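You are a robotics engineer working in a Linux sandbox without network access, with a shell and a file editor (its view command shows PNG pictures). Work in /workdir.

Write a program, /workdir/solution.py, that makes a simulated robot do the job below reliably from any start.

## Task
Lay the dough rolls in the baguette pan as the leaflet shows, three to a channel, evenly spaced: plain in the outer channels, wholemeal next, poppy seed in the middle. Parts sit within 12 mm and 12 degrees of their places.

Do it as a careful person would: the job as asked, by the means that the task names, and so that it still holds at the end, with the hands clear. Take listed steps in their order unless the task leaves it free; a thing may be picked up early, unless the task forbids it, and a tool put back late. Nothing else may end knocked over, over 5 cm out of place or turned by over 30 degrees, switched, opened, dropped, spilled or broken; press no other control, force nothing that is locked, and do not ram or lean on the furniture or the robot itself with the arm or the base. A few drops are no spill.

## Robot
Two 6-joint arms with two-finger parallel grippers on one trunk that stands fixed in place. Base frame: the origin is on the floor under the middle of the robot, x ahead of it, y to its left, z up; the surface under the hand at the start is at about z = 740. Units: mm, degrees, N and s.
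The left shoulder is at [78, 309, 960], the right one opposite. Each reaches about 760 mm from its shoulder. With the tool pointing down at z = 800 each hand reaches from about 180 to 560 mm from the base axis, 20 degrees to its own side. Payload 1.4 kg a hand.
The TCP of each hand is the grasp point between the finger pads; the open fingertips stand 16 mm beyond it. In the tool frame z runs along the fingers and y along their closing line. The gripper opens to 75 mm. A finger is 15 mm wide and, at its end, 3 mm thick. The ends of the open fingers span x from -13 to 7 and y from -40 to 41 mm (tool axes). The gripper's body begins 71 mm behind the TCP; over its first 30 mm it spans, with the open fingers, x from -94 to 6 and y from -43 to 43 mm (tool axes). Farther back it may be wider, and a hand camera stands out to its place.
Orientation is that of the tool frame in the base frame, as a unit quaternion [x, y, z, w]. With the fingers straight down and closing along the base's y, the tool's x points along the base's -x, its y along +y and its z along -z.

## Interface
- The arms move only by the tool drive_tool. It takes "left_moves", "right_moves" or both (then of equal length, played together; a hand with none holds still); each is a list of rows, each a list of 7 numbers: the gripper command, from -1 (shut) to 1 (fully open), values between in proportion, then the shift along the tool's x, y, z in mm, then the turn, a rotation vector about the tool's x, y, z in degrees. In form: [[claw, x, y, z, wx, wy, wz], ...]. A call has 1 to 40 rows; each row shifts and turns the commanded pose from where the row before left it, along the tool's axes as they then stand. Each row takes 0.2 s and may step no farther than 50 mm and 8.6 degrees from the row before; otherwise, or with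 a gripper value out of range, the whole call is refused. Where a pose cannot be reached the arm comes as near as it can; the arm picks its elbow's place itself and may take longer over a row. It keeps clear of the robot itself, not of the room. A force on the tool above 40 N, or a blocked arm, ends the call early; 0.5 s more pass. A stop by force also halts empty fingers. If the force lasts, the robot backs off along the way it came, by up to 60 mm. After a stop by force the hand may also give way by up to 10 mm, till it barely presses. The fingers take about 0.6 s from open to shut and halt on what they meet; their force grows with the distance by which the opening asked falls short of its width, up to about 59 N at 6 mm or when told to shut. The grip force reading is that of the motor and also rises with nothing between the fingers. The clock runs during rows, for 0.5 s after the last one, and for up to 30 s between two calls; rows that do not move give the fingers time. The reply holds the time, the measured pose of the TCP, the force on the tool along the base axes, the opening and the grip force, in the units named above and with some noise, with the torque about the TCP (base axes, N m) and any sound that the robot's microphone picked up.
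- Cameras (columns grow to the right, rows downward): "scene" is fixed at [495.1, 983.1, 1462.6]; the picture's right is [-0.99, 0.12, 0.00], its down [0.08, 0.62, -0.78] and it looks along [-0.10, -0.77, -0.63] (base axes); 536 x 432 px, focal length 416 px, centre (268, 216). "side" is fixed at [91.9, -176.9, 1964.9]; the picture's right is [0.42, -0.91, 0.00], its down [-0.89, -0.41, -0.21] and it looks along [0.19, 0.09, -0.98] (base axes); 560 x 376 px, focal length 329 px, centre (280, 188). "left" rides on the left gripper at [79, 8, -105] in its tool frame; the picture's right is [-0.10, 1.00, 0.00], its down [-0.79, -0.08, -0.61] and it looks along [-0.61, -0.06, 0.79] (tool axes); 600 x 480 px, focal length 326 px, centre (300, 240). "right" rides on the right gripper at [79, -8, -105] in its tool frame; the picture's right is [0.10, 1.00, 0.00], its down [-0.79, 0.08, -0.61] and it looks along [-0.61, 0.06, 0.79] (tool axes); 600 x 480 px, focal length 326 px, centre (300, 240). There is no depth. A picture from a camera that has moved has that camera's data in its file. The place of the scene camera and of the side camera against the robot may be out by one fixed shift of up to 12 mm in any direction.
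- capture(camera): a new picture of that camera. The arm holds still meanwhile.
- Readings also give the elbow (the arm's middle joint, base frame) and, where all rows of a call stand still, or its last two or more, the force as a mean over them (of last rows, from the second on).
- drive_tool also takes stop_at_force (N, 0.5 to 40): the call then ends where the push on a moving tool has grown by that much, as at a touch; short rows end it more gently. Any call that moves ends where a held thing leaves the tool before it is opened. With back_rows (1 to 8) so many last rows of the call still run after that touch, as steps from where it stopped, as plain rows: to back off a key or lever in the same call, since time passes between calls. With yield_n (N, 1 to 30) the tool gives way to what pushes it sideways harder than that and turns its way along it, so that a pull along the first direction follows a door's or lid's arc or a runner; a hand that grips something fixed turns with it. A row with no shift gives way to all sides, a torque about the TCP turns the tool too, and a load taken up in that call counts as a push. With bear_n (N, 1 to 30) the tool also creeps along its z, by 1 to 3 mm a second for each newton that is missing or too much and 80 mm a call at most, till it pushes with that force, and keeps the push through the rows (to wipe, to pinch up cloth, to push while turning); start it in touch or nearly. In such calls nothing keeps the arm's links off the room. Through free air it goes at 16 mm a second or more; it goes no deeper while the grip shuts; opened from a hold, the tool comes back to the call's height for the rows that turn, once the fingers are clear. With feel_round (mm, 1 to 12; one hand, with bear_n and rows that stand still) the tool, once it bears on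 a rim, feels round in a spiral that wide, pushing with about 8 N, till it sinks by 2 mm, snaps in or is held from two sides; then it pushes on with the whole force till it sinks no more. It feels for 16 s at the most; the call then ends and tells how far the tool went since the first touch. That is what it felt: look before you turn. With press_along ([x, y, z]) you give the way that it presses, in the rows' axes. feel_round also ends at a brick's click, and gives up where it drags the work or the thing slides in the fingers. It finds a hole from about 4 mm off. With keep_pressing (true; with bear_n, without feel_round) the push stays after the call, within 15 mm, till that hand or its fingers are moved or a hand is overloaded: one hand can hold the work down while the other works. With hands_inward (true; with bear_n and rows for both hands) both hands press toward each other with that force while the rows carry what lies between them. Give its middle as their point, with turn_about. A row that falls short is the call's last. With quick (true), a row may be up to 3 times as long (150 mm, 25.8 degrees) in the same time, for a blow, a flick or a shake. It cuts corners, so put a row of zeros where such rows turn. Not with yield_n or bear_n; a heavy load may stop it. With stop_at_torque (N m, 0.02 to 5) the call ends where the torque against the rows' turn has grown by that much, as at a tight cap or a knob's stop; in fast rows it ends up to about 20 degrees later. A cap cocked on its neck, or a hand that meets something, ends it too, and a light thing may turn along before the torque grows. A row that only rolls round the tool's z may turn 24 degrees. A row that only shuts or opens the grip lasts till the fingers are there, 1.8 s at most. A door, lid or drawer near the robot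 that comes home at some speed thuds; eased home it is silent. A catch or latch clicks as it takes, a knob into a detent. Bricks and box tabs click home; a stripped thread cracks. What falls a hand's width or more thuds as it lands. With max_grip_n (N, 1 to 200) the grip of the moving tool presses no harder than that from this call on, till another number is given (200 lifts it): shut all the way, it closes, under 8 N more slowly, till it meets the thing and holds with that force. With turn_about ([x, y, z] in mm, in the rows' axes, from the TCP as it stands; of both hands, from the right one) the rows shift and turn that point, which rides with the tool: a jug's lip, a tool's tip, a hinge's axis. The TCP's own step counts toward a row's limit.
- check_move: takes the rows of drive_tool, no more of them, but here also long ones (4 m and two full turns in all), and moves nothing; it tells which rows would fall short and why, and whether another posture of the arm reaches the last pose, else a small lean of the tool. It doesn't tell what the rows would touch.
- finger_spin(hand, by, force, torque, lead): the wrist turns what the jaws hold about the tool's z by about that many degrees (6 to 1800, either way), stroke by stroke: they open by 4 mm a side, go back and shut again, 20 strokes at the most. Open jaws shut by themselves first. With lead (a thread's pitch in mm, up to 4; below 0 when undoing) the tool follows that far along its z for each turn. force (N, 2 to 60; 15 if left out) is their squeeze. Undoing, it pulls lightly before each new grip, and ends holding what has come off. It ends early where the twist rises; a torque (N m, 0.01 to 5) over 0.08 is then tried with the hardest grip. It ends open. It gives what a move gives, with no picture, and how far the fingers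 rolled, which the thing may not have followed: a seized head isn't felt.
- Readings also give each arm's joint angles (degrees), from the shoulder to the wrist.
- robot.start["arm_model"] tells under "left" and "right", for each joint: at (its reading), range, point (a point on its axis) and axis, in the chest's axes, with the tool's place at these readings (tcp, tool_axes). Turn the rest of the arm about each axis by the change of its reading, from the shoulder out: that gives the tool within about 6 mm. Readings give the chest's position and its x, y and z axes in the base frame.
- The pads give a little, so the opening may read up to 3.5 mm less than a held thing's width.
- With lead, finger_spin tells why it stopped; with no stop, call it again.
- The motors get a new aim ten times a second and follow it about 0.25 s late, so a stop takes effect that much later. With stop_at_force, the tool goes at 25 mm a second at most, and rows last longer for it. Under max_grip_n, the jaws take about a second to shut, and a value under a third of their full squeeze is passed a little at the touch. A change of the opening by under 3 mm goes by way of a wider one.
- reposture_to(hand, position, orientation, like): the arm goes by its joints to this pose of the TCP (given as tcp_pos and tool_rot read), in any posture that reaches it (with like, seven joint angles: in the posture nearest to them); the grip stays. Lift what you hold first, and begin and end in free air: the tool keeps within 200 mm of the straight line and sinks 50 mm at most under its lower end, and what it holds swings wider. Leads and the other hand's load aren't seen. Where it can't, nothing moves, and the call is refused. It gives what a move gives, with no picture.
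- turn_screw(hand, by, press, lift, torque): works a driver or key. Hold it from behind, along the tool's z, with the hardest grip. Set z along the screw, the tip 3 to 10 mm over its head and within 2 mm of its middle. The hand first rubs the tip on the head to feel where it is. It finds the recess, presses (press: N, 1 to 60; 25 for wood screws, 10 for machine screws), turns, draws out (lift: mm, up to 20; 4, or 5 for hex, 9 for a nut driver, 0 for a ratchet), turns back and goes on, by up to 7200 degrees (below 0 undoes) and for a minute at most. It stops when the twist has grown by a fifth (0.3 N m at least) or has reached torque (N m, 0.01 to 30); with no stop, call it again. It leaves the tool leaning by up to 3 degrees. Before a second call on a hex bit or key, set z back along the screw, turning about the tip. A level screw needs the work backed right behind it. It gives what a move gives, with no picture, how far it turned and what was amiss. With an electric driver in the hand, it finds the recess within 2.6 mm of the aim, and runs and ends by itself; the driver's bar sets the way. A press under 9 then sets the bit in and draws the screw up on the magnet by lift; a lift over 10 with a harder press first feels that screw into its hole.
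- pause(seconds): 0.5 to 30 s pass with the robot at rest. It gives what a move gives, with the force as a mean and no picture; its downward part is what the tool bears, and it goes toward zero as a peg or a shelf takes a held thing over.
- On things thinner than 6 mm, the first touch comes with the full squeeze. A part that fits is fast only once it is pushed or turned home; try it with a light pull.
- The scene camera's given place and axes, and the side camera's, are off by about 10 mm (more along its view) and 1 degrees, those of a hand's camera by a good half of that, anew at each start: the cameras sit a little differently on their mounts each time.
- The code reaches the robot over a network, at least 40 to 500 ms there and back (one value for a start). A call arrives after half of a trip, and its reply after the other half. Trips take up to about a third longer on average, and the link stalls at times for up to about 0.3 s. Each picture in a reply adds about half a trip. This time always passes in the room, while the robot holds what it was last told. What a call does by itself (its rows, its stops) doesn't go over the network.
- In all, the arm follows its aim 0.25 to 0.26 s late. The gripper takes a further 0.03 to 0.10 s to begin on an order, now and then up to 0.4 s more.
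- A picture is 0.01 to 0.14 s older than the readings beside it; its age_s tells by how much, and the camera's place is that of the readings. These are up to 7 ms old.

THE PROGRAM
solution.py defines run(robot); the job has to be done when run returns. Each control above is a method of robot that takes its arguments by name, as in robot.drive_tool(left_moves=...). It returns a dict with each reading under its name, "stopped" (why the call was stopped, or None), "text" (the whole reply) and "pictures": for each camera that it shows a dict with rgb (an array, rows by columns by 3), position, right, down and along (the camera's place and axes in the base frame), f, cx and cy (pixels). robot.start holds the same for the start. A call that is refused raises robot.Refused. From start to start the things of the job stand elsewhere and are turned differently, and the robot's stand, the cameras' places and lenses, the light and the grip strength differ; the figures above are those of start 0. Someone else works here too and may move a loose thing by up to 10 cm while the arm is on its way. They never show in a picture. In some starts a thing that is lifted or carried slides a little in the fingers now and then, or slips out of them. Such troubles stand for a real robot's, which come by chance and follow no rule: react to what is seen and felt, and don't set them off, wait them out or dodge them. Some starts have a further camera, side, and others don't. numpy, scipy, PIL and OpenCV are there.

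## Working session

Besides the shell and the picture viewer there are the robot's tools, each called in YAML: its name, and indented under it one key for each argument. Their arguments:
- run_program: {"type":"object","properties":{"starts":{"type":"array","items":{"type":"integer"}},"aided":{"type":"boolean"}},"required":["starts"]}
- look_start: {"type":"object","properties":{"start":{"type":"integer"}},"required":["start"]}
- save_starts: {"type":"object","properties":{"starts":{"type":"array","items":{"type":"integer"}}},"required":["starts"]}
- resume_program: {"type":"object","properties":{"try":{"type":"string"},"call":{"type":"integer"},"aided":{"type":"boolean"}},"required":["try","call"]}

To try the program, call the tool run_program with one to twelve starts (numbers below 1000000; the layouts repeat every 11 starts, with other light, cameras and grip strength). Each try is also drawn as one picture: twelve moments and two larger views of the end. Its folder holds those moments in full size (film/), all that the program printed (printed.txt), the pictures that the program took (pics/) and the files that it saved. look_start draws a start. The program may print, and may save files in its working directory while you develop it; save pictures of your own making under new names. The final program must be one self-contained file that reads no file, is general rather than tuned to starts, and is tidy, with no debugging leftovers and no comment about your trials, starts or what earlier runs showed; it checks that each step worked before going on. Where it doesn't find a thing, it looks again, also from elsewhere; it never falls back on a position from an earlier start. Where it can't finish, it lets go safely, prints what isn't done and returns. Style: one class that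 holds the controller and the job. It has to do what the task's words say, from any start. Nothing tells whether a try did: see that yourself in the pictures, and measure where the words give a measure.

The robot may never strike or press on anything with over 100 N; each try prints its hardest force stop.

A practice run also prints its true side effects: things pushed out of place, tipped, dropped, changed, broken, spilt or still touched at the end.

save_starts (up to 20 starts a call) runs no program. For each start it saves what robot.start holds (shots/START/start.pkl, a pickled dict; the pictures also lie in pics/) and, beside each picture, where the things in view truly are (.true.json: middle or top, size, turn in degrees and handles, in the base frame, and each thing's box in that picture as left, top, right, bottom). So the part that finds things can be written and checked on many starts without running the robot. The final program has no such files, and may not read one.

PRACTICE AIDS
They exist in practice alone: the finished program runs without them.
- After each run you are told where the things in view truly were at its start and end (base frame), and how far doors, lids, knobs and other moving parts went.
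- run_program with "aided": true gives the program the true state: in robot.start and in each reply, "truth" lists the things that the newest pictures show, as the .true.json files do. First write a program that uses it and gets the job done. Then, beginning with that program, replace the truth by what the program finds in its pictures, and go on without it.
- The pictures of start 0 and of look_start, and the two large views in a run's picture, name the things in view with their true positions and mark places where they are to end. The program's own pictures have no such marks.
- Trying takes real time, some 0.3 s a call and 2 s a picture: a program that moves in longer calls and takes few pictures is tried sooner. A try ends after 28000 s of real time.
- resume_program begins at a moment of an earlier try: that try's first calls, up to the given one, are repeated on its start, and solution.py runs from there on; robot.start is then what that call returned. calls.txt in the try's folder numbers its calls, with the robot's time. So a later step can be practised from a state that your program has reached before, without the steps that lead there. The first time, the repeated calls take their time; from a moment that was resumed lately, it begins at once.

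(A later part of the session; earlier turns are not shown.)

```bash
cd /workdir && cat src/c1.py src/c2.py
```

```text
def spreads(mm, degrees):
    return np.r_[np.broadcast_to(mm, 3), np.broadcast_to(degrees, 3) * DEG]


def joint_loads(joints):
    """The pull of gravity on each joint, about 1 with the arm stretched out level."""
    _, shoulder, elbow, wrist, yaw, roll = np.moveaxis(joints, -1, 0)
    hand = np.sin(shoulder + elbow + wrist) * np.cos(yaw)
    fore = 0.7 * np.sin(shoulder + elbow - 0.24) + 0.3 * hand
    return np.stack([0 * yaw, 0.5 * np.sin(shoulder) + 0.5 * fore, fore, hand, np.sin(yaw), 0 * roll], -1)


def joint_play(joints):
    """How far friction holds each joint behind its aim."""
    return JOINT_PLAY + LOADED_PLAY * np.abs(joint_loads(joints))


def joint_errors(joints, errors):
    return errors[..., OFFSET, :] + errors[..., FLEX, :] * joint_loads(joints) + errors[..., DRIFT, :]


def foot_error(hand, errors):
    shoulder = SHOULDER * [1, SIDES[hand], 1]
    return shift(*shoulder) @ pose_from(errors[..., FOOT, :]) @ shift(*-shoulder)


def true_tool(hand, joints, errors):
    return foot_error(hand, errors) @ forward(hand, joints + joint_errors(joints, errors))


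# An arm's errors: its joints' offsets, their flex under load, what changes with posture, how the whole arm
# stands, and how the camera sits on its mount.
OFFSET, FLEX, DRIFT, FOOT, MOUNT = range(5)
ARM_MEANS = np.array([[0] * 6, [0, 0.65, 0.6, 0.85, -0.7, 0], [0] * 6, [0, 0, 0, 0, -0.8, 0], [0] * 6]) * DEG
ARM_SPREADS = np.array([np.array([0.8, 1.6, 1.2, 2.1, 2.1, 2.4]) * DEG, np.array([0.01, 0.9, 0.7, 0.5, 0.3, 0.01]) * DEG,
                        np.array([0.22, 0.2, 0.28, 0.3, 0.24, 0.28]) * DEG, spreads([11, 3, 2], [0.2, 0.9, 0.25]),
                        spreads(5.0, 0.5)])
# A perturbation of each of them in turn, after a first row of none.
NUDGES = np.eye(ARM_SPREADS.size + 1)[:, 1:].reshape(-1, *ARM_SPREADS.shape) * 1e-4
RIGHTING_TRIES, MOST_TRIES, MOST_LOOKS, MOST_SEARCHES, MOST_STEPS = 10, 14, 5, 40, 260
EDGE_NOISE = {"pan": 2.0, "board": 2.5, "fingers": 4.0, "poppy": 1.8, "plain": 1.2, "wholemeal": 1.2}


class Baker:
    """Both arms' controller, and the job of filling the pan."""

    def __init__(self, robot):
        self.robot = robot
        self.reply = robot.start
        self.rng = np.random.default_rng(0)
        self.mean, self.cov, self.free_blocks = np.zeros((0, 6)), np.zeros((0, 0)), []
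        self.pan, self.leaflet, self.boards, self.rolls = None, None, {}, []
        self.lost, self.unseen, self.last_view = [], np.ones(len(SPOTS)), None
        self.arms = {}
        for hand in SIDES:
            joints = read_joints(hand, robot.start)
            self.arms[hand] = SimpleNamespace(
                aim=joints, heading=np.zeros(6), gap=75.0, held=None, seen_at=joints,
                mount=np.linalg.inv(read_pose(hand, robot.start)) @ view_of(robot.start["pictures"][hand]).eye,
                blocks=list(map(self.new_block, ARM_MEANS, ARM_SPREADS)))
            self.arms[hand].fingers = SimpleNamespace(kind="fingers", block=self.arms[hand].blocks[MOUNT])
            self.trust_readings(hand)
            self.arms[hand].open_view = self.view_from(hand, robot.start["pictures"][hand])

    # ---- What is known: one joint Gaussian over the arms' errors and the poses of all things, six numbers a block.

    def new_block(self, values, spread):
        if not self.free_blocks:
            self.free_blocks.append(len(self.mean))
            self.mean, self.cov = np.pad(self.mean, ((0, 1), (0, 0))), np.pad(self.cov, (0, 6))
        block = self.free_blocks.pop()
        self.set_block(block, values, spread)
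        return block

    def set_block(self, block, values, spread):
        index = np.arange(6) + 6 * block
        self.mean[block] = values
        self.cov[index], self.cov[:, index] = 0, 0
        self.cov[index, index] = np.asarray(spread) ** 2

    def new_thing(self, kind, values, spread, **more):
        return SimpleNamespace(kind=kind, pieces=pieces_of(kind), block=self.new_block(values, spread), **more)

    def forget(self, thing):
        self.rolls = without(self.rolls, [thing])
        self.free_blocks.append(thing.block)

    def spread_of(self, thing):
        return np.sqrt(np.diag(self.cov)).reshape(-1, 6)[thing.block]

    def pose_of(self, thing):
        return pose_from(self.mean[thing.block])

    def level_pose(self, roll):
        return pose_from(self.mean[roll.block] * [1, 1, 1, 1, 1, 0])

    def observe(self, rows, values, spread):
        """Takes in that these linear functions of the state have about these values."""
        gain = self.cov @ rows.T @ np.linalg.inv(rows @ self.cov @ rows.T + np.diag(np.square(spread)))
        self.mean = self.mean + (gain @ (values - rows @ self.mean.ravel())).reshape(-1, 6)
        self.cov = self.cov - gain @ rows @ self.cov

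    def entries(self, block, entries=range(6)):
        return np.eye(self.mean.size)[6 * block + np.array(entries)]

    def trust_readings(self, hand):
        """Takes in that the tool's position reads right on average over the table."""
        blocks = self.arms[hand].blocks
        joints = inverse(hand, station(hand, *grid([-35, 0, 35], [250, 450]).T, 850, 0, 0))
        misses = (true_tool(hand, joints, self.mean[blocks] + NUDGES[:, None]) - forward(hand, joints))[..., :3, 3].mean(1)
        rows = (misses[1:] - misses[0]).T / 1e-4 @ np.concatenate([self.entries(block) for block in blocks])
        self.observe(rows, rows @ self.mean.ravel() - misses[0], [1.5] * 3)

    def tool(self, hand, joints=None):
        """Where the tool truly is, now or at other readings of the joints."""
        joints = read_joints(hand, self.reply) if joints is None else joints
        return true_tool(hand, joints, self.mean[self.arms[hand].blocks])

    def joints_for(self, hand, pose):
        """What the joints have to read for the tool to be truly at a pose."""
        errors = self.mean[self.arms[hand].blocks]
        joints = inverse(hand, np.linalg.inv(foot_error(hand, errors)) @ pose)
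        return joints - joint_errors(joints - joint_errors(joints, errors), errors)

    def drift(self, hand, joints):
        """Forgets the part of the joints' errors that changes from posture to posture."""
        arm = self.arms[hand]
        moved = np.abs(joints - arm.seen_at)
        keep = np.exp(-moved / (20 * DEG) - moved.max() / (90 * DEG) - 0.03)
        index = np.arange(6) + 6 * arm.blocks[DRIFT]
        self.mean[arm.blocks[DRIFT]] *= keep
        self.cov[index] *= keep[:, None]
        self.cov[:, index] *= keep
        self.cov[index, index] += ARM_SPREADS[DRIFT] ** 2 * (1 - keep ** 2)
        arm.seen_at = joints

    def heights(self, rolls=()):
        """The height map of the table with the pan, the leaflet behind it, the boards and these rolls."""
        heights, pan = np.full(MAP_SHAPE, TABLE, np.float32), self.pose_of(self.pan)
        stamp(heights, pan, PAN_HALF, lambda x, y: pan_guard(x))
        stamp(heights, self.leaflet @ shift(150), (150, LEAFLET_HALF),
              lambda x, y: np.minimum((x + 150) * LEAFLET_SLOPE, LEAFLET_TOP))
        for board in self.boards.values():
            stamp(heights, self.pose_of(board), BOARD_HALF, lambda x, y: BOARD_TOP)
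        for roll in rolls:
            stamp(heights, self.level_pose(roll), (ROLL_HALF, ROLL_WIDE), roll_top)
        return heights

    # ---- Measuring outlines in a hand camera's picture.

    def view_from(self, hand, picture):
        arm, view = self.arms[hand], view_of(picture)
        view.hand, view.joints, view.gap = hand, read_joints(hand, self.reply), self.reply[hand + "_finger_gap"]
        view.blocks, view.measured = list(arm.blocks), []
        view.fingers, view.finger_pieces = arm.fingers, finger_pieces(view.gap)
        view.hand_mask = np.zeros(view.rgb.shape[:2], np.uint8)
        cover(view, np.linalg.inv(arm.mount), [gripper_body(view.gap), *view.finger_pieces], view.hand_mask)
        grey = np.median(view.rgb[view.hand_mask > 0], axis=0) + 15
        view.rgb, view.grey = view.rgb * np.clip(grey.mean() / grey, 0.88, 1.12).astype(np.float32), grey.mean()
        view.hand_mask = cv2.dilate(view.hand_mask, np.ones((15, 15)))
        view.free = cv2.distanceTransform(np.pad(1 - view.hand_mask, 1), cv2.DIST_L2, 3)[1:-1, 1:-1]
        self.last_view = view
        return view

    def things(self):
        return [thing for thing in (self.pan, *self.boards.values(), *self.rolls) if thing]

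    def lying(self, but=None):
        return without(self.rolls, [but] + [arm.held for arm in self.arms.values()])

    def sight(self, view, wanted):
        """For the things wanted, the visible stretches of their outlines and how they move with the estimate."""
        arm = self.arms[view.hand]
        errors = self.mean[view.blocks] + NUDGES
        from_tool = np.linalg.inv(arm.mount @ pose_from(errors[:, MOUNT]))
        from_room = from_tool @ np.linalg.inv(true_tool(view.hand, view.joints, errors))
        view.eye = np.linalg.inv(from_room[0])
        hidden = np.zeros(view.rgb.shape[:2], np.uint8)
        cover(view, from_tool[0], [gripper_body(view.gap)], hidden)
        layers = {"fingers": 0, "platform": 2e3, "pan": 3e3, "board": 4e3}
        platform = SimpleNamespace(kind="platform", block=0)

        def distance(thing):
            middle = self.mean[thing.block, :3]
            return layers.get(thing.kind, 1 if thing is arm.held else
                              np.linalg.norm(middle - view.eye[:3, 3]) - 3 * np.clip(middle[Z] - TABLE - 27, 0, 25))

        things = sorted([view.fingers, platform, *without(self.things(), wanted), *without(wanted, [view.fingers])],
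                        key=distance)
        sights, last = [], max(map(distance, wanted))
        for thing in things:
            if distance(thing) > last or thing.kind in KINDS and distance(thing) > 650:
                continue
            if thing is platform:
                cover(view, from_room[0], [grid(PLATFORM[:, X], span(PLATFORM[1, Y]), PLATFORM[:, Z])], hidden)
                continue
            columns, poses = np.add.outer(6 * np.array(view.blocks), np.arange(6)).ravel(), from_tool
            pieces = view.finger_pieces if thing is view.fingers else thing.pieces
            if thing is not view.fingers:
                own = pose_from(self.mean[thing.block] + NUDGES[:7, 0])
                frames = from_tool if thing is arm.held else from_room
                poses = np.r_[frames @ own[0], frames[0] @ own[1:]]
                columns = np.r_[columns, 6 * thing.block + np.arange(6)]
            if without([thing], wanted):
                cover(view, poses[0], pieces, hidden)
                continue
            points, pixels, normals, free = outline(view, poses[0], pieces, hidden, 2.0 + (thing.kind in layers))
            free &= np.linalg.norm(carry(poses[0], points), axis=1) < (700 if thing.kind in layers else 560)
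            if thing.kind in KINDS and thing is not arm.held and self.pan:
                to_pan = np.linalg.inv(self.pose_of(self.pan))
                free &= ~behind_pan(carry(to_pan @ own[0], points), (to_pan @ view.eye)[:3, 3])
                free &= ~behind_leaflet(self.leaflet, carry(own[0], points), view.eye[:3, 3])
            if free.sum() < 4:
                continue
            across = (project(view, carry(poses, points[free])) * normals[free, 2]).sum(-1)
            effects = np.zeros((free.sum(), self.mean.size))
            effects[:, columns] = (across[1:] - across[0]).T / 1e-4
            sights.append(SimpleNamespace(thing=thing, points=points[free], pixels=pixels[free], normals=normals[free],
                                          effects=effects, share=free.mean(), range=np.linalg.norm(poses[0, :3, 3])))
        return sights

    def align(self, view, things, searches=()):
        """Updates the estimate by the outlines of things, after a wide search for each group in `searches`."""
        prior, root = self.mean.copy(), np.linalg.cholesky(self.cov)
        error, known = np.zeros(len(root)), np.eye(len(root))
        for group in searches:
            sights = self.sight(view, group) if group else []
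            if not sights:
                continue
            doubt = np.linalg.inv(np.linalg.cholesky(known)).T
            effects = np.concatenate([s.effects for s in sights]) @ root
            reach = int(np.clip(3.5 * np.sqrt(((effects @ doubt) ** 2).sum(1).mean()), 6, 70))
            scores = np.concatenate([edge_scores(view, s.thing.kind, s.pixels, s.normals, reach) for s in sights])
            error += doubt @ likeliest_shift(scores, effects @ doubt, self.rng)
            known += effects.T @ effects / len(effects) / 2.0 ** 2
            self.mean = prior + (root @ error).reshape(-1, 6)
        for spread in (4.0, 2.5, 2.0, 1.5) if searches else (2.5, 2.0, 1.5):
            sights = self.sight(view, things) if things else []
            if not sights:
                self.mean = prior
                return []
            for s in sights:
                scores = edge_scores(view, s.thing.kind, s.pixels, s.normals, int(2 * spread) + 4)
                s.misses, s.strengths = nearest_edges(scores, spread)
            effects = np.concatenate([s.effects for s in sights]) @ root
            misses = np.concatenate([s.misses for s in sights])
            trust = np.concatenate([np.clip(s.strengths - 0.3, 0, 1) / EDGE_NOISE[s.thing.kind] ** 2 for s in sights])
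            aims, left = misses + effects @ error, misses
            for _ in range(3):
                weights = trust / (1 + (left / (spread / 2)) ** 2) ** 2
                known = np.eye(len(root)) + effects.T @ (effects * weights[:, None])
                error = np.linalg.solve(known, effects.T @ (weights * aims))
                left = aims - effects @ error
            self.mean = prior + (root @ error).reshape(-1, 6)
        self.cov = root @ np.linalg.solve(known, root.T)
        self.cov = (self.cov + self.cov.T) / 2
        for s, part in zip(sights, np.split(left, np.cumsum([len(s.misses) for s in sights]))):
            s.misses = part
            s.found = (np.abs(part) < max(1.5, 300 / s.range)) & (s.strengths > 0.45)
        return sights

    def measure(self, view):
        """Aligns all that a view has not been used for yet, and checks that the rolls are where they were."""
        things = without([view.fingers, *self.things()], view.measured)
        alone = [thing for thing in things if thing is view.fingers or thing is self.arms[view.hand].held]
        searches = [] if view.measured else [[thing] for thing in alone] + [without(things, alone)]
        sights = self.align(view, things, searches)
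        view.measured += things
        for sight in sights:
            if not without([sight.thing], self.lying()) and len(sight.found) >= 18 and sight.range < 450:
                self.review(view, sight)
        return sights

    def fit_roll(self, view, roll, may_turn=True):
        """Fits a roll to a view; if its outline is only partly found, also as slim as it looks lying on its side."""
        start, fits = (self.mean, self.cov), []
        _, y, z, _ = np.linalg.inv(self.level_pose(roll)) @ view.eye[:, 3]
        for tilt, handicap in ((self.mean[roll.block, TILT], 0), (np.arctan2(-y, z) + np.pi / 2, 0.08)):
            self.mean, self.cov = (values.copy() for values in start)
            self.mean[roll.block, TILT] = tilt
            self.shift_onto_edges([view], roll, spreads([5, 5, 2.5], [4, 3.5, 0]), 20)
            sight = next(iter(self.align(view, [roll])), None)
            fits.append((sight.found.mean() - handicap if sight else 0, sight, self.mean, self.cov))
            if not (may_turn and 0.4 < fits[-1][0] < 0.85):
                break
        _, sight, self.mean, self.cov = max(fits, key=lambda fit: fit[0])
        return sight

    def review(self, view, sight):
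        """Fits a roll anew if its outline was not found; doubts it if that fails, and drops it in a good view.

        Outlines show less well in the pan, so a roll that was laid there is given up less soon."""
        roll, found = sight.thing, sight.found.mean()
        upright = roll.belief is not None and self.ready(roll)
        laid = upright and self.in_pan(roll)
        if found < 0.75:
            mean, cov = self.mean.copy(), self.cov.copy()
            self.loosen(roll, spreads([8, 8, 3], [5, 4, 0]))
            anew = self.fit_roll(view, roll, may_turn=not laid)
            if anew and anew.share > 0.55 and anew.found.mean() > max(0.8, found + 0.2):
                found = anew.found.mean()
                if roll.belief is not None and abs(self.mean[roll.block, TILT] - mean[roll.block, TILT]) > DEG:
                    roll.belief = np.maximum(roll.belief, roll.belief.max() - 3)
            else:
                self.mean, self.cov = mean, cov
        absent = found < 0.3 or kind_seen(view, self.pose_of(roll), KIND_MARGIN) not in (None, roll.kind)
        roll.doubted = absent or found < (0.4 if roll.kind == "poppy" else 0.55)
        good_view = sight.share > 0.75 and sight.range < 330
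        roll.strikes = (roll.strikes + good_view) * roll.doubted
        if good_view and roll.strikes >= (3 if laid and not absent else 1):
            self.lose(roll, self.mean[roll.block, :3].copy(), upright)

    def lose(self, roll, point, upright):
        """Drops a roll that is not where it was thought to be, to be looked for round a point."""
        roll.last_at, roll.last_yaw, roll.was_upright = point, self.mean[roll.block, YAW], upright
        self.forget(roll)
        if self.pan and roll.belief is not None:
            self.lost.append(roll)
            self.suspect(point)

    def suspect(self, point):
        """Notes that a missing roll may well lie near a point."""
        distances = np.linalg.norm((self.spots() - point)[:, :2], axis=1)
        self.unseen = np.maximum(self.unseen, 0.1) + 5 * np.exp(-0.5 * (distances / 90) ** 2)

    def recognise(self, roll):
        """Takes a newly found roll for the nearest one of its kind that was lost."""
        def distance(old):
            return np.linalg.norm(old.last_at - self.mean[roll.block, :3]) if old.kind == roll.kind else np.inf

        old = min(self.lost, key=distance, default=None)
        if old and distance(old) < 140:
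            self.lost = without(self.lost, [old])
            roll.tries, roll.looks, roll.was_upright = old.tries, old.looks * (distance(old) < 25), old.was_upright
            roll.restings, roll.slips = old.restings, old.slips
            turn = wrapped(self.mean[roll.block, YAW] - old.last_yaw)
            if distance(old) < 7 and abs(wrapped(turn, np.pi)) < 6 * DEG:
                roll.old_belief = np.roll(old.belief[::-1], 1) if abs(turn) > np.pi / 2 else old.belief

    def discover(self, view):
        """Adds the rolls that a view shows and that are not known yet."""
        def apart(poses, roll):
            return poses[shared_length(poses, self.pose_of(roll)) < (0.4 if self.lost else 0.05)]

        guesses, heights = roll_guesses(view)[:5000], self.pan and self.heights(self.lying() if self.lost else ())
        for roll in self.lying():
            guesses = apart(guesses, roll)
        for _ in range(12):
            if not len(guesses):
                break
            guess, kind = guesses[0], kind_seen(view, guesses[0])
            guesses = guesses[np.abs(guesses - guess)[:, :2].dot([60, 0, 0, 1]).max(1) > 9]
            if kind is None:
                continue
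            values = values_of(guess)
            if self.pan:
                z, values[PITCH], _ = resting(heights, *values[[X, Y, YAW]])
                ray = view.eye[:3, 3] - values[:3]
                values[:3] += ray * (z - values[Z]) / ray[Z]
            roll = self.new_thing(kind, values, spreads([50, 50, 6], [20, 5, 0.01]),
                                  tries=0, slips=0, restings=0, looks=0, strikes=0,
                                  belief=None, old_belief=None, doubted=False, was_upright=False)
            state = self.mean.copy(), self.cov.copy()
            sight = self.fit_roll(view, roll)
            if sight and whole_outline(sight) and kind_seen(view, self.pose_of(roll)) == kind and all(
                    roll_gap(self.pose_of(roll), self.pose_of(other)) > -9 for other in self.lying()):
                roll.doubted = sight.found.mean() < 0.85 or not kind_seen(view, self.pose_of(roll), KIND_MARGIN)
                self.recognise(roll)
                self.rolls.append(roll)
                view.measured.append(roll)
                guesses = apart(guesses, roll)
            else:
                self.mean, self.cov = state
                self.forget(roll)

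    def in_pan(self, roll):
        return over_pan((np.linalg.inv(self.pose_of(self.pan)) @ self.pose_of(roll))[:3, 3])

    def rest_of(self, roll):
        return resting(self.heights(self.lying(but=roll)), *self.mean[roll.block, [X, Y, YAW]])

    def judge_tilts(self, view, undisturbed=False):
        """Lets new rolls rest on what is under them, and weighs how each roll in a view is turned about its axis."""
        for roll in self.lying():
            if roll.belief is None:
                z, pitch, even = self.rest_of(roll)
                laid = even and (roll.was_upright or undisturbed and z > TABLE + ROLL_FLAT + 3)
                roll.belief = tilt_prior(0, DEG, 0.03 if laid else 0.75 if even else 0.9)
                if roll.old_belief is not None:
                    roll.belief = np.log(0.7 * chances(roll.old_belief) + 0.3 * chances(roll.belief))
                self.observe(self.entries(roll.block, [Z, PITCH]), [z + (not laid), pitch],
                             [0.6, 0.6 * DEG] if laid else [1.3, 2 * DEG] if even else [3, 4 * DEG])
        on_flat = [roll for roll in self.lying() if not self.in_pan(roll)]
        for s in self.sight(view, on_flat) if on_flat else []:
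            if s.share > 0.5 and s.range < 400 and not s.thing.doubted:
                s.thing.belief = s.thing.belief + tilt_evidence(view, s, self.mean[s.thing.block, YAW:])
        for roll in self.lying():
            if roll.tries >= RIGHTING_TRIES:
                roll.belief = tilt_prior(0, DEG, 0.01)
            self.mean[roll.block, TILT] = TILTS[roll.belief.argmax()]

    def shift_onto_edges(self, views, thing, spread, reach):
        """Moves one thing, by about this spread, to where its outline best fits these views.

        Returns how distinct the edges there are that fix its distance from the robot."""
        sights = [(view, s) for view in views for s in self.sight(view, [thing])]
        if not sights:
            return 0.0
        scores = np.concatenate([edge_scores(view, thing.kind, s.pixels, s.normals, reach) for view, s in sights])
        effects = np.concatenate([s.effects[:, 6 * thing.block:][:, :6] for _, s in sights])
        step = spread * likeliest_shift(scores, effects * spread, self.rng)
        self.mean[thing.block] += step
        nearness = np.exp(-0.5 * ((np.arange(-reach, reach + 1) - (effects @ step)[:, None]) / 3) ** 2)
        telling = effects[:, X] ** 2 / ((effects[:, :2] ** 2).sum(1) + 1e-9) + 1e-6
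        return np.average((scores * nearness).max(1), weights=telling)

    def find_outline(self, views, kind, start):
        """Finds the pan or a board near a pose, trying several distances from the robot."""
        thing, fits = self.new_thing(kind, values_of(start), spreads([50, 50, 0.1], [10, 0.01, 0.01])), []
        self.shift_onto_edges(views, thing, spreads([25, 25, 0], [3, 0, 0]), 70)
        rough = self.mean[thing.block].copy()
        for x in start[X, 3] - 10 + span(42, 7):
            self.mean[thing.block] = np.r_[x, rough[1:]]
            self.shift_onto_edges(views, thing, spreads([6, 6, 0], [0.8, 0, 0]), 18)
            fit = self.shift_onto_edges(views, thing, spreads([2.5, 2.5, 0], [0.3, 0, 0]), 10)
            fits.append((fit, self.mean[thing.block].copy()))
        self.mean[thing.block] = max(fits, key=lambda option: option[0])[1]
        return thing

    def map_table(self, views):
        """Builds the picture of the table anew from views of both hands; False if they do not agree on the pan."""
        for thing in self.things():
            self.forget(thing)
        self.pan, self.boards = None, {}
        for view in views:
            view.blocks[DRIFT] = self.new_block(np.zeros(6), ARM_SPREADS[DRIFT])
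        pans = [self.map_side([view for view in views if view.hand == hand]) for hand in SIDES]
        agreed = all(pans) and np.abs(step_between(*map(self.pose_of, pans))).max() < 45
        if agreed:
            left, right = (self.entries(pan.block, [X, Y, YAW]) for pan in pans)
            self.observe(left - right, 0, [0.3, 0.3, 0.03 * DEG])
            self.leaflet = self.pose_of(self.pan) @ shift(LEAFLET_FOOT)
            self.forget(pans[0])
            for roll in self.rolls:
                roll.doubted |= self.in_pan(roll)
            for view in views:
                self.judge_tilts(view, undisturbed=True)
        else:
            self.pan = None
        self.free_blocks += [view.blocks[DRIFT] for view in views]
        return agreed

    def map_side(self, views):
        """Finds the rolls, the board and the pan in one hand's views; returns the pan, or None."""
        self.pan, hand = None, views[0].hand
        self.find_mount(views)
        for view in views:
            self.measure(view)
            self.discover(view)
        place = find_pan(views)
        if place is not None:
            self.pan = self.find_outline(views, "pan", place)
            beside = shift(*np.array(BOARD_BESIDE_PAN) * [1, SIDES[hand]])
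            self.boards[hand] = self.find_outline(views, "board", self.pose_of(self.pan) @ beside)
            self.leaflet = self.pose_of(self.pan) @ shift(LEAFLET_FOOT)
            for view in views:
                self.measure(view)
            self.start_over(views, [self.pan, self.boards[hand]])
        return self.pan

    def find_mount(self, views):
        """Finds how a hand's camera sits on its mount, from where the fingers show in all its views."""
        fingers = views[0].fingers
        self.mean[fingers.block] = 0
        for scale, reach in ((1.0, 40), (0.4, 14), (0.15, 6)):
            self.shift_onto_edges(views, fingers, ARM_SPREADS[MOUNT] * scale, reach)
        self.set_block(fingers.block, self.mean[fingers.block], spreads(1.3, 0.5))

    def start_over(self, views, things):
        """Aligns one hand's views once more, so that a wrong first match in one of them does not stay."""
        for view in views:
            view.measured = []
            for part in (OFFSET, FLEX, DRIFT, FOOT):
                self.set_block(view.blocks[part], self.mean[view.blocks[part]] * (part != DRIFT), ARM_SPREADS[part])
        self.trust_readings(views[0].hand)
        for thing in things:
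            self.set_block(thing.block, self.mean[thing.block], spreads([12, 12, 0.1], [2, 0.01, 0.01]))
        for roll in self.rolls:
            if self.nearer_hand(self.pose_of(roll)) == views[0].hand:
                x, y, _, yaw, _, _ = self.mean[roll.block]
                z, pitch, _ = resting(self.heights(), x, y, yaw)
                self.set_block(roll.block, [x, y, z, yaw, pitch, 0], spreads([10, 10, 3], [3, 4, 0.01]))
        for view in views:
            self.measure(view)
```

```bash
cd /workdir && cat src/c3.py src/c4.py src/c5.py
```

```text
    # ---- Moving.

    def send(self, hand, rows):
        """Plays rows; False if they were cut short."""
        for first in range(0, len(rows), 40):
            self.reply = self.robot.drive_tool(**{hand + "_moves": rows[first:first + 40]}, max_grip_n=GRIP_FORCE)
            halted = SIDES if self.reply["stopped"] else [hand] * ("out of reach" in self.reply["text"])
            for name in halted:
                self.stay(name)
            if halted:
                return False
        return True

    def stay(self, hand):
        """Makes the arm's present pose its aim, which is not known after rows that were cut short."""
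        self.arms[hand].aim = read_joints(hand, self.reply)
        position, orientation, like = (list(self.reply[f"{hand}_{name}"])
                                       for name in ("tcp_pos", "tool_rot", "joint angles"))
        with suppress(self.robot.Refused):
            self.reply = self.robot.reposture_to(hand=hand, position=position, orientation=orientation, like=like)

    def drive(self, hand, goals, stride=45.0, rest=2):
        """Moves through these readings of the joints, aiming each joint ahead by what its friction holds it back."""
        arm, now = self.arms[hand], read_joints(hand, self.reply)
        path, lead = [arm.aim], arm.aim - now
        for goal in goals:
            way, play = goal - now, joint_play(goal)
            goes_on = (lead * np.sign(way) > 0.6 * play) & (np.abs(lead) < 1.5 * play) & (np.abs(way).max() < 15 * DEG)
            stays = (np.abs(way) < 0.06 * DEG) & (np.abs(lead) < 1.5 * play)
            lead = np.where(goes_on | stays, lead, play * np.sign(way) * (0.8 + 0.2 * ramp(np.abs(way), 0, DEG)))
            path.append(goal + lead)
            now, arm.heading = goal, np.where(stays, arm.heading, np.sign(way))
        return self.aim_along(hand, path, stride, rest)

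    def aim_along(self, hand, path, stride, rest=2):
        claw, self.arms[hand].aim = self.arms[hand].gap / 37.5 - 1, path[-1]
        rest += 6 * (np.array(path)[:, ELBOW].min() < STEADY_ELBOW)
        return self.send(hand, rows_along(hand, path, claw, stride) + [[claw, 0, 0, 0, 0, 0, 0]] * rest)

    def set_gap(self, hand, gap):
        self.arms[hand].gap = gap
        self.send(hand, [[gap / 37.5 - 1, 0, 0, 0, 0, 0, 0]] * 2)
        return self.reply[hand + "_finger_gap"]

    def line(self, hand, pose, stride=20.0):
        """Moves the tool straight to a pose."""
        start = self.tool(hand)
        count = int(np.linalg.norm(pose[:3, 3] - start[:3, 3]) / 20) + 1
        goals = self.joints_for(hand, np.array([blend(start, pose, (i + 1) / count) for i in range(count)]))
        return joint_margin(goals).min() > 0 and self.drive(hand, goals, stride)

    def miss(self, hand, pose):
        return np.linalg.norm(self.tool(hand)[:3, 3] - pose[:3, 3])

    def trim(self, hand, pose):
        """Makes up for a small miss. The elbow, being inexact, stays; other joints turn back only for a real gain."""
        arm, now = self.arms[hand], read_joints(hand, self.reply)
        effects = (self.tool(hand, now + DEG * np.eye(6)) - self.tool(hand))[:, :3, 3].T
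        miss, options = (pose - self.tool(hand))[:3, 3], []
        for swing, shoulder, wrist in product((0, 1), repeat=3):
            used = effects * [swing, shoulder, 0, wrist, 0, 0]
            step = np.linalg.solve(used.T @ used + 0.6 * np.eye(6), used.T @ miss)
            slack = 1.6 * joint_play(now) / DEG * np.sign(step) * (step * arm.heading < 0)
            cost = np.sum((miss - used @ step) ** 2) + 0.6 * step @ step + np.sum((0.08 * effects * slack) ** 2)
            options.append((cost, step + slack))
        step = min(options, key=lambda option: option[0])[1]
        arm.heading = np.where(step, np.sign(step), arm.heading)
        return self.aim_along(hand, [arm.aim, arm.aim + step * DEG], 10)

    def ease_to(self, hand, pose, slide=0.0, short=7.0):
        """Comes down to a pose along the fingers; whether it got there, or at most so much short of it.

        With a slide, the fingers touch down so far above the pose and stay pressing lightly."""
        end = shift(z=slide) @ pose
        if not (self.line(hand, pose @ shift(z=-9 - slide), 14) and self.line(hand, shift(z=-3 * (slide > 1)) @ pose, 8)):
            return False
        if slide > 1:
            end[Z, 3] = min(end[Z, 3], self.tool(hand)[Z, 3])
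        for _ in range(3):
            if 1.6 + slide / 2 < self.miss(hand, end) < 16 and not self.trim(hand, end):
                return False
        return self.miss(hand, end) < 9 and step_between(end, self.tool(hand))[Z] > -short

    def back_off(self, hand):
        """Draws the hand back along its fingers, or straight up where that is out of reach."""
        tool = self.tool(hand)
        for pose in (tool @ shift(z=-HOVER), shift(z=HOVER) @ tool, tool @ shift(z=-HOVER / 2)):
            if joint_margin(self.joints_for(hand, pose)) > 0:
                return self.line(hand, pose)
        return False

    def obstacles(self, rolls, width=3):
        return cv2.dilate(self.heights(rolls), np.ones((width, width)))

    def room(self, hand, joints, points, heights):
        """The room that the hand has at these readings, both truly and as the robot's own guard sees it."""
        return np.minimum(room_above(heights, self.tool(hand, joints), points), guard_room(hand, joints, points))

    def hand_points(self, hand):
        arm = self.arms[hand]
        points = gripper_points(max(arm.gap, self.reply[hand + "_finger_gap"]))
        if arm.held:
            skin = carry(self.pose_of(arm.held), roll_skin(span(78, 9))[:, ::8].reshape(-1, 3))
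            points = np.r_[points, np.c_[skin, np.full(len(skin), -0.1)]]
        return points

    def travel(self, hand, goal):
        """Goes to a posture by the lowest way that is clear of everything, with the other arm parked."""
        for other in without(SIDES, [hand]):
            self.park(other)
        return self.swing_to(hand, goal)

    def park(self, hand):
        goal = PARK * [SIDES[hand], 1, 1, 1, 1, 1]
        if np.abs(read_joints(hand, self.reply) - goal).max() > 8 * DEG:
            self.swing_to(hand, goal)

    def swing_to(self, hand, goal):
        now, stride = read_joints(hand, self.reply), 35 if self.arms[hand].held else 48
        if joint_margin(goal) < 0:
            return False
        if self.pan is None:
            return self.drive(hand, [goal], stride)
        heights = self.obstacles(self.lying(), 9)
        points, best = self.hand_points(hand), (-np.inf, None)
        wanted = min(18, self.room(hand, np.array([now, goal]), points, heights).min() - 1)
        middle = inverse(hand, station(hand, 10, 330, 1010, 8, 0))
        ways = [[]] + [[end + share * (middle - end) * [0, 1, 1, 1, 1, 0] for end in (now, goal)]
                       for share in (0.2, 0.4, 0.7, 1.0)]
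        for way in ways + [[middle], [ways[-1][0], middle, ways[-1][1]]]:
            path = [now, *way, goal]
            joints = np.concatenate([np.linspace(a, b, 14) for a, b in zip(path, path[1:])])
            room = self.room(hand, joints, points, heights).min()
            best = max(best, (room, path[1:]), key=lambda option: option[0])
            if room >= wanted:
                break
        return self.drive(hand, best[1], stride, rest=3)

    # ---- Looking.

    def snap(self, hand):
        return self.view_from(hand, self.robot.capture(camera=hand)["pictures"][hand])

    def survey(self):
        """Looks over the table with both hands and maps it; once more, from farther round, if that fails."""
        for turn in (0, -18, 18):
            views = []
            for hand in SIDES:
                for swing, *rest, gap in STATIONS:
                    self.arms[hand].gap = gap
                    self.travel(hand, inverse(hand, station(hand, swing + turn, *rest)))
                    views.append(self.snap(hand))
            if self.map_table(views):
                self.unseen = np.where(np.abs(SPOTS[:, Y]) > PAN_HALF[Y] - 40, 1.0, 0.2)
                for view in views:
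                    self.tick_off(view)
                return True
        return False

    def look(self, hand, search=False):
        """Takes a picture and brings everything in line with it; rolls that have moved are looked for anew."""
        view, known = self.snap(hand), len(self.rolls)
        self.drift(hand, view.joints)
        view.sights = self.measure(view)
        if search or len(self.rolls) < known or not self.all_known():
            self.discover(view)
            self.tick_off(view)
        self.judge_tilts(view)
        return view

    def spots(self):
        return carry(self.pose_of(self.pan), SPOTS)

    def sight_quality(self, view, eyes, points, radius, steep=(0.4, 0.85)):
        """How good a sight, from 0 to 1, a camera like this view's has from these poses of a ball round each point."""
        seen = carry(np.linalg.inv(eyes), points)
        ranges, above = np.linalg.norm(seen, axis=-1), eyes[..., None, Z, 3] - points[:, Z]
        clear = (sample(view.free, project(view, seen)) * ranges / view.focal > radius) & (seen[..., Z] > 60)
        clear &= ~behind_leaflet(self.leaflet, points, eyes[..., :3, 3])
        return clear * ramp(ranges, 500, 300) * ramp(above / ranges, *steep)

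    def tick_off(self, view):
        self.unseen *= 1 - 0.85 * self.sight_quality(view, view.eye, self.spots(), 70)

    def look_from_best(self, merit_of, hands=SIDES, search=False):
        """Looks from the posture whose camera pose has the highest merit; False if none has any."""
        heights, options = self.obstacles(self.lying(), 15), []
        for hand in hands:
            arm, now = self.arms[hand], read_joints(hand, self.reply)
            joints = postures(self.rng)
            merits = merit_of(arm.open_view, self.tool(hand, joints) @ arm.mount)
            merits = merits / (1 + 0.1 * np.abs(joints - now).max(1))
            order = np.argsort(-merits)[:300]
            order = order[self.room(hand, joints[order], gripper_points(75), heights) > 22]
            options += [(merits[i], hand, joints[i]) for i in order[:1] if merits[i] > 0]
        if options:
            _, hand, joints = max(options, key=lambda option: option[0])
            self.arms[hand].gap = 75.0
            self.travel(hand, joints)
            self.look(hand, search)
        return bool(options)

    def all_known(self):
        return all(sum(roll.kind == kind for roll in self.rolls) >= len(PLACES_ALONG) * RECIPE.count(kind)
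                   for kind in KINDS)

    def seek_rolls(self):
        """Looks where a roll is likeliest to have been overlooked."""
        weights = np.sqrt(self.unseen)
        drawn = self.rng.choice(len(SPOTS), 220, p=weights / weights.sum())
        points, weights = self.spots()[drawn], weights[drawn]
        self.look_from_best(lambda view, eyes: self.sight_quality(view, eyes, points, 70) @ weights, search=True)

    def study(self, roll):
        """Looks closely at a roll: from above if it is in doubt, else from where its likely tilts differ most."""
        pose, telling = self.level_pose(roll), telling_sides(roll.belief)
        spine = carry(pose, grid(span(72, 5), [0], [0]))

        def merit_of(view, eyes):
            x, y, z = carry(np.linalg.inv(pose), eyes[:, :3, 3]).T
            nearness = 1 / np.maximum(x ** 2 + y ** 2 + z ** 2, 170 ** 2)
            if roll.doubted:
                return self.sight_quality(view, eyes, spine, 22).min(-1) * z * nearness
            seen = self.sight_quality(view, eyes, spine, 22, steep=(0.25, 0.3)).min(-1) > 0.5
            return seen * np.interp(np.arctan2(-y, z), TILTS, telling) * np.hypot(y, z) * nearness

        roll.looks += 1
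        self.look_from_best(merit_of, [self.nearer_hand(pose)])

    def nearer_hand(self, *poses):
        return "left" if sum(pose[Y, 3] for pose in poses) > 0 else "right"

    # ---- Planning.

    def places(self):
        """The places in the pan, in the leaflet's order: channel by channel, from the far side."""
        pan = self.pose_of(self.pan)
        return [SimpleNamespace(number=number, channel=channel, along=along, kind=RECIPE[channel],
                                pose=pan @ shift((2 - channel) * CHANNEL, along, PAN_FLOOR + ROLL_FLAT) @ spin(Z, np.pi / 2))
                for number, (channel, along) in enumerate(product(range(len(RECIPE)), PLACES_ALONG))]

    def sits_in(self, roll, place, lenient):
        along, across, up, yaw, pitch, _ = values_of(np.linalg.inv(place.pose) @ self.level_pose(roll))
        slack = 1.4 if lenient or roll.tries >= 3 else 1.05
        return (roll.kind == place.kind and np.linalg.norm([along, across, up]) < 8 * slack
                and np.hypot(wrapped(yaw, np.pi), pitch) < 8 * slack * DEG
                and chance_near(roll.belief, 0, 12.5 * DEG) > 0.5)

    def still_to_do(self, lenient=False):
        """The rolls that are not in a place, and the places without their roll."""
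        rolls, places = self.lying(), []
        for place in self.places():
            there = [roll for roll in rolls if self.sits_in(roll, place, lenient)][:1]
            rolls = without(rolls, there)
            places += [] if there else [place]
        return rolls, places

    def grips_on(self, hand, roll, heights, depth):
        """The ways to take hold of a roll that the arm can reach: tool poses in the roll's level frame, with costs."""
        along, pitch, lean, flip = grid(np.r_[span(48, 9), -55, 55, -61, 61], span(64, 17) * DEG, span(60, 31) * DEG,
                                        [0, np.pi]).T
        level, gaps = self.level_pose(roll), 2 * ROLL_WIDE * girth(along)
        poses = shift(along) @ spin(X, lean) @ pointing_down(flip, 0, pitch) @ shift(z=depth - FINGERTIP)
        lack = np.maximum(-room_above(heights, level @ poses, fingertips(gaps - PAD_GIVE)), 0)
        shallower = lack / np.maximum(-(level @ poses)[:, Z, Z], 0.1)
        poses = poses @ shift(z=-shallower)
        joints = self.joints_for(hand, level @ poses)
        costs = (slant_cost(level @ poses) + strain_cost(joints) + (along / 24) ** 2 + (shallower / 2.5) ** 2
                 + self.rng.uniform(0, 1.5 * roll.tries + 0.01, len(along)))
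        keep = np.isfinite(costs) & (depth - shallower > SHALLOW - 0.6)
        return SimpleNamespace(poses=poses[keep], costs=costs[keep], gaps=gaps[keep], depths=depth - shallower[keep])

    def way_in(self, hand, poses, gaps, heights, slides=0.0):
        """The cost of coming down along the fingers to so far above each pose; infinite where there is no room."""
        way, points = poses[:, None] @ shift(z=[0, -12, -30, -HOVER]), gripper_points(np.reshape(gaps, (-1, 1)))
        way[..., Z, 3] = np.maximum(way[..., Z, 3], (poses[:, Z, 3] + slides)[:, None])
        joints = self.joints_for(hand, way)
        reachable, joints = joint_margin(joints).min(1) > DEG, np.nan_to_num(joints)
        clear = reachable & (self.room(hand, joints, points, heights).min(1) > -0.5)
        costs = 8 * ramp(guard_room(hand, joints, points).min(1), 10, 0) ** 2 + stretch_cost(joints).mean(1)
        return np.where(clear, costs, np.inf)

    def best_release(self, hand, holds, gap, targets, costs, heights):
        """The cheapest way to let go of a roll, held in one of these ways, at one of these targets."""
        hold, target = np.nonzero(np.isfinite(costs))
        poses = targets[target] @ holds[hold]
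        costs = costs[hold, target] + slant_cost(poses)
        order = np.argsort(costs)[:6000]
        costs[order] += strain_cost(self.joints_for(hand, poses[order]))
        order = order[np.argsort(costs[order])]
        best, tips = None, fingertips(gap)
        for chunk in np.array_split(order, np.arange(50, 900, 50))[:-1]:
            chunk = chunk[costs[chunk] < (best.cost if best else np.inf)]
            if not len(chunk):
                break
            drops = np.maximum(-room_above(heights, poses[chunk], tips), 0)
            ways = self.way_in(hand, shift(z=drops + 1 + OPENING / 2) @ poses[chunk], gap + OPENING, heights)
            # Let go above the ground by leaning fingers, a roll runs down the lower one.
            leaning = ramp(np.abs(poses[chunk, Z, Y]), 0.3, 0.6)
            totals = np.where(drops < 11, costs[chunk] + ways + (drops / 4) ** 2 + drops * (0.25 + 6 * leaning), np.inf)
            i = totals.argmin()
            if totals[i] < (best.cost if best else np.inf):
                best = SimpleNamespace(cost=totals[i], hold=hold[chunk[i]], target=target[chunk[i]],
                                       pose=shift(z=drops[i]) @ poses[chunk[i]])
        return best

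    def targets_for(self, hand, roll, place, holds):
        """Poses for a roll in a place, or on this hand's board if there is none, and their costs for each hold."""
        if place:
            flip, tilt = grid([0, np.pi], np.array([0, 3, -3, 6, -6]) * DEG).T
            targets = place.pose @ spin(Z, flip) @ spin(X, tilt)
            facing = -(targets @ holds[:, None])[..., Y, X] * (np.sign(place.along) or SIDES[hand])
            return targets, (tilt / DEG / 1.3) ** 2 + 2 * (facing < 0)
        board = self.pose_of(self.boards[hand])
        x, yaw = grid(span(BOARD_HALF[X] - 45, 27), np.arange(12) * np.pi / 6).T
        spots = board @ shift(x, 0, BOARD_TOP + ROLL_FLAT + 1) @ spin(Z, yaw)
        free = np.min([roll_gap(spots, self.pose_of(other)) for other in self.lying(but=roll)] + [x * 0 + 70], axis=0)
        fits = (free > 16) & (np.abs(x) + ROLL_HALF * np.abs(np.cos(yaw)) < BOARD_HALF[X] - 30)
        costs = np.where(fits, ((70 - free) / 20) ** 2 + ((spots[:, X, 3] - 400) / 70) ** 2 + np.sin(yaw) ** 2, np.inf)
        tilts = TILTS[::2]
        turns = tilts - TILTS[roll.belief.argmax()]
        costs = costs[:, None] + righting_cost(roll.belief, turns) + facing_cost(roll.belief, turns, spots)
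        best = np.argsort(costs, axis=0)[:12]
        targets = (spots[best] @ spin(X, tilts)).reshape(-1, 4, 4)
        return targets, np.tile(np.take_along_axis(costs, best, 0).ravel(), (len(holds), 1))

    def plan(self, roll, place=None, tow=None):
        """The cheapest way to take a roll to a place, to tow it by a given shift, or else to take it to the board."""
        hand = self.nearer_hand(self.pose_of(roll), *([place.pose] if place else []))
        heights, level, tilt = self.obstacles(self.lying(but=roll)), self.level_pose(roll), self.mean[roll.block, TILT]
        grips = self.grips_on(hand, roll, heights, min(SHALLOW + 1.5 * roll.slips, DEEP) if place else DEEP)
        holds, ground = spin(X, -tilt) @ grips.poses, self.obstacles([])
        if place:
            fitting = (np.abs(grips.poses[:, X, 3]) < 45) & (np.abs(holds[:, Z, Y]) < 0.62)
            outlook = np.where(fitting, slant_cost(holds), np.inf)
        elif tow is None:
            turns = span(96, 25) * DEG
            outlook = slant_cost(spin(X, turns)[:, None] @ grips.poses) + righting_cost(roll.belief, turns)[:, None]
            outlook = np.where(np.abs(grips.poses[:, X, 3]) < 50, outlook.min(0), np.inf)
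        else:
            outlook = np.zeros(len(holds))
        order, best = np.argsort(grips.costs + outlook)[:1500], None
        for chunk in np.array_split(order, np.arange(40, len(order), 40)):
            chunk = chunk[grips.costs[chunk] + outlook[chunk] < (best.cost - 1 if best else np.inf)]
            if not len(chunk):
                break
            for spare, extra in ((19, 0), (11, 2)):
                gaps, poses = grips.gaps[chunk] + spare, level @ grips.poses[chunk]
                # Open fingers may come to stand on a channel's flanks or, leaning, on the ground; they slide as they shut.
                most = 8 if self.in_pan(roll) else 11 * ramp(np.abs(poses[:, Z, Y]), 0.15, 0.5)
                slides = np.clip(-room_above(ground, poses, fingertips(gaps)), 0, most)
                ways = self.way_in(hand, poses, gaps, heights, slides) + slides / 4
                clear = np.isfinite(ways)
                if not clear.any():
                    continue
                targets, costs = (self.targets_for(hand, roll, place, holds[chunk[clear]]) if tow is None
                                  else ((tow @ self.pose_of(roll))[None], 0))
                costs = costs + (grips.costs[chunk] + ways + extra)[clear, None]
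                release = self.best_release(hand, holds[chunk[clear]], 34, targets, costs, heights)
                if release and (not best or release.cost < best.cost):
                    i = np.flatnonzero(clear)[release.hold]
                    best = SimpleNamespace(hand=hand, roll=roll, place=place, tow=tow, cost=release.cost, gap=gaps[i],
                                           grip=grips.poses[chunk[i]], depth=grips.depths[chunk[i]], slide=slides[i])
                if clear.all():
                    break
        return best

    def plan_tow(self, roll):
        """A plan to draw a roll nearer, if it lies far out and the way is free."""
        pose = self.pose_of(roll)
        way = (SHOULDER * [1, SIDES[self.nearer_hand(pose)], 1] - pose[:3, 3])[:2]
        tow = shift(*TOW * way / np.linalg.norm(way), BOARD_TOP)
        free = all(roll_gap(tow @ pose, self.pose_of(other)) > 12 for other in self.lying(but=roll))
        return self.plan(roll, tow=tow) if free and np.linalg.norm(way) > HANDY_REACH else None

    def tilt_known(self, roll):
        """Whether a roll's tilt is sure enough; less will do for one that is in hand or has been handled often."""
        sure = np.interp(roll.tries, [3, 8], [0.92, 0.4]) - 0.12 * bool(without([roll], self.lying()))
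        return chance_near(roll.belief, TILTS[roll.belief.argmax()], 9 * DEG) > sure or roll.tries >= RIGHTING_TRIES

    def ready(self, roll):
        """Whether a roll is known to lie near enough to upright to go straight into the pan."""
        return self.tilt_known(roll) and abs(TILTS[roll.belief.argmax()]) < 20 * DEG

    def pairings(self, rolls, places):
        """Which roll goes to which place: each hand on its own side, awkward rolls last, far ones first."""
        costs = np.full((len(rolls), len(places)), 1e6)
        for i, roll in enumerate(rolls):
            start = self.pose_of(roll)
            shoulder = SHOULDER * [1, SIDES[self.nearer_hand(start)], 1]
            haste = start[X, 3] / 500 - 3 * (not self.ready(roll) or start[X, 3] > 690) - roll.tries / 2
            for j, place in enumerate(places):
                stretch = max(np.linalg.norm((place.pose[:3, 3] - shoulder)[:2]) - 500, 0)
                if roll.kind == place.kind:
                    costs[i, j] = (((place.pose - start)[Y, 3] / 100) ** 2 + (stretch / 60) ** 2
                                   + (haste + 40) * place.channel - 50 * (roll_gap(start, place.pose) < -10))
        pairs = [(rolls[i], places[j]) for i, j in zip(*linear_sum_assignment(costs)) if costs[i, j] < 1e6]
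        return sorted(pairs, key=lambda pair: pair[1].number)

    def step_for(self, roll, place):
        """The next step in getting a roll to a place: a plan, a roll to study, or None."""
        for other in self.lying(but=roll):
            if roll_gap(place.pose, self.pose_of(other)) < 0 or lies_on(self.pose_of(other), self.pose_of(roll)):
                return self.plan(other) if other.tries < MOST_TRIES else None
        handy = not self.in_pan(roll) and self.mean[roll.block, X] < HANDY_REACH and self.rest_of(roll)[2]
        if not self.tilt_known(roll) and roll.looks < (MOST_LOOKS if handy else 1):
            return SimpleNamespace(roll=roll, hand=None)
        plans = [self.plan(roll, place)] if self.ready(roll) else [None]
        if (not plans[0] or plans[0].cost > 22) and not (self.ready(roll) and roll.restings >= 2):
            plans.append(self.plan(roll) or self.plan_tow(roll))
            if plans[1] and self.ready(roll) and roll.tries:
                plans[1].cost += 25
        return min(filter(None, plans), key=lambda plan: plan.cost, default=None)

    def next_step(self):
        """The next thing to do for the rolls that are known, or None."""
        for roll in self.rolls:
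            if roll.doubted and roll.looks < MOST_LOOKS:
                return SimpleNamespace(roll=roll, hand=None)
        rolls, places = self.still_to_do()
        pairs = self.pairings([roll for roll in rolls if roll.tries < MOST_TRIES], places)
        steps = (self.step_for(*pair) for pair in pairs)
        studies = (SimpleNamespace(roll=roll, hand=None) for roll, _ in pairs if roll.looks < MOST_LOOKS)
        return next(filter(None, steps), None) or next(studies, None)
```

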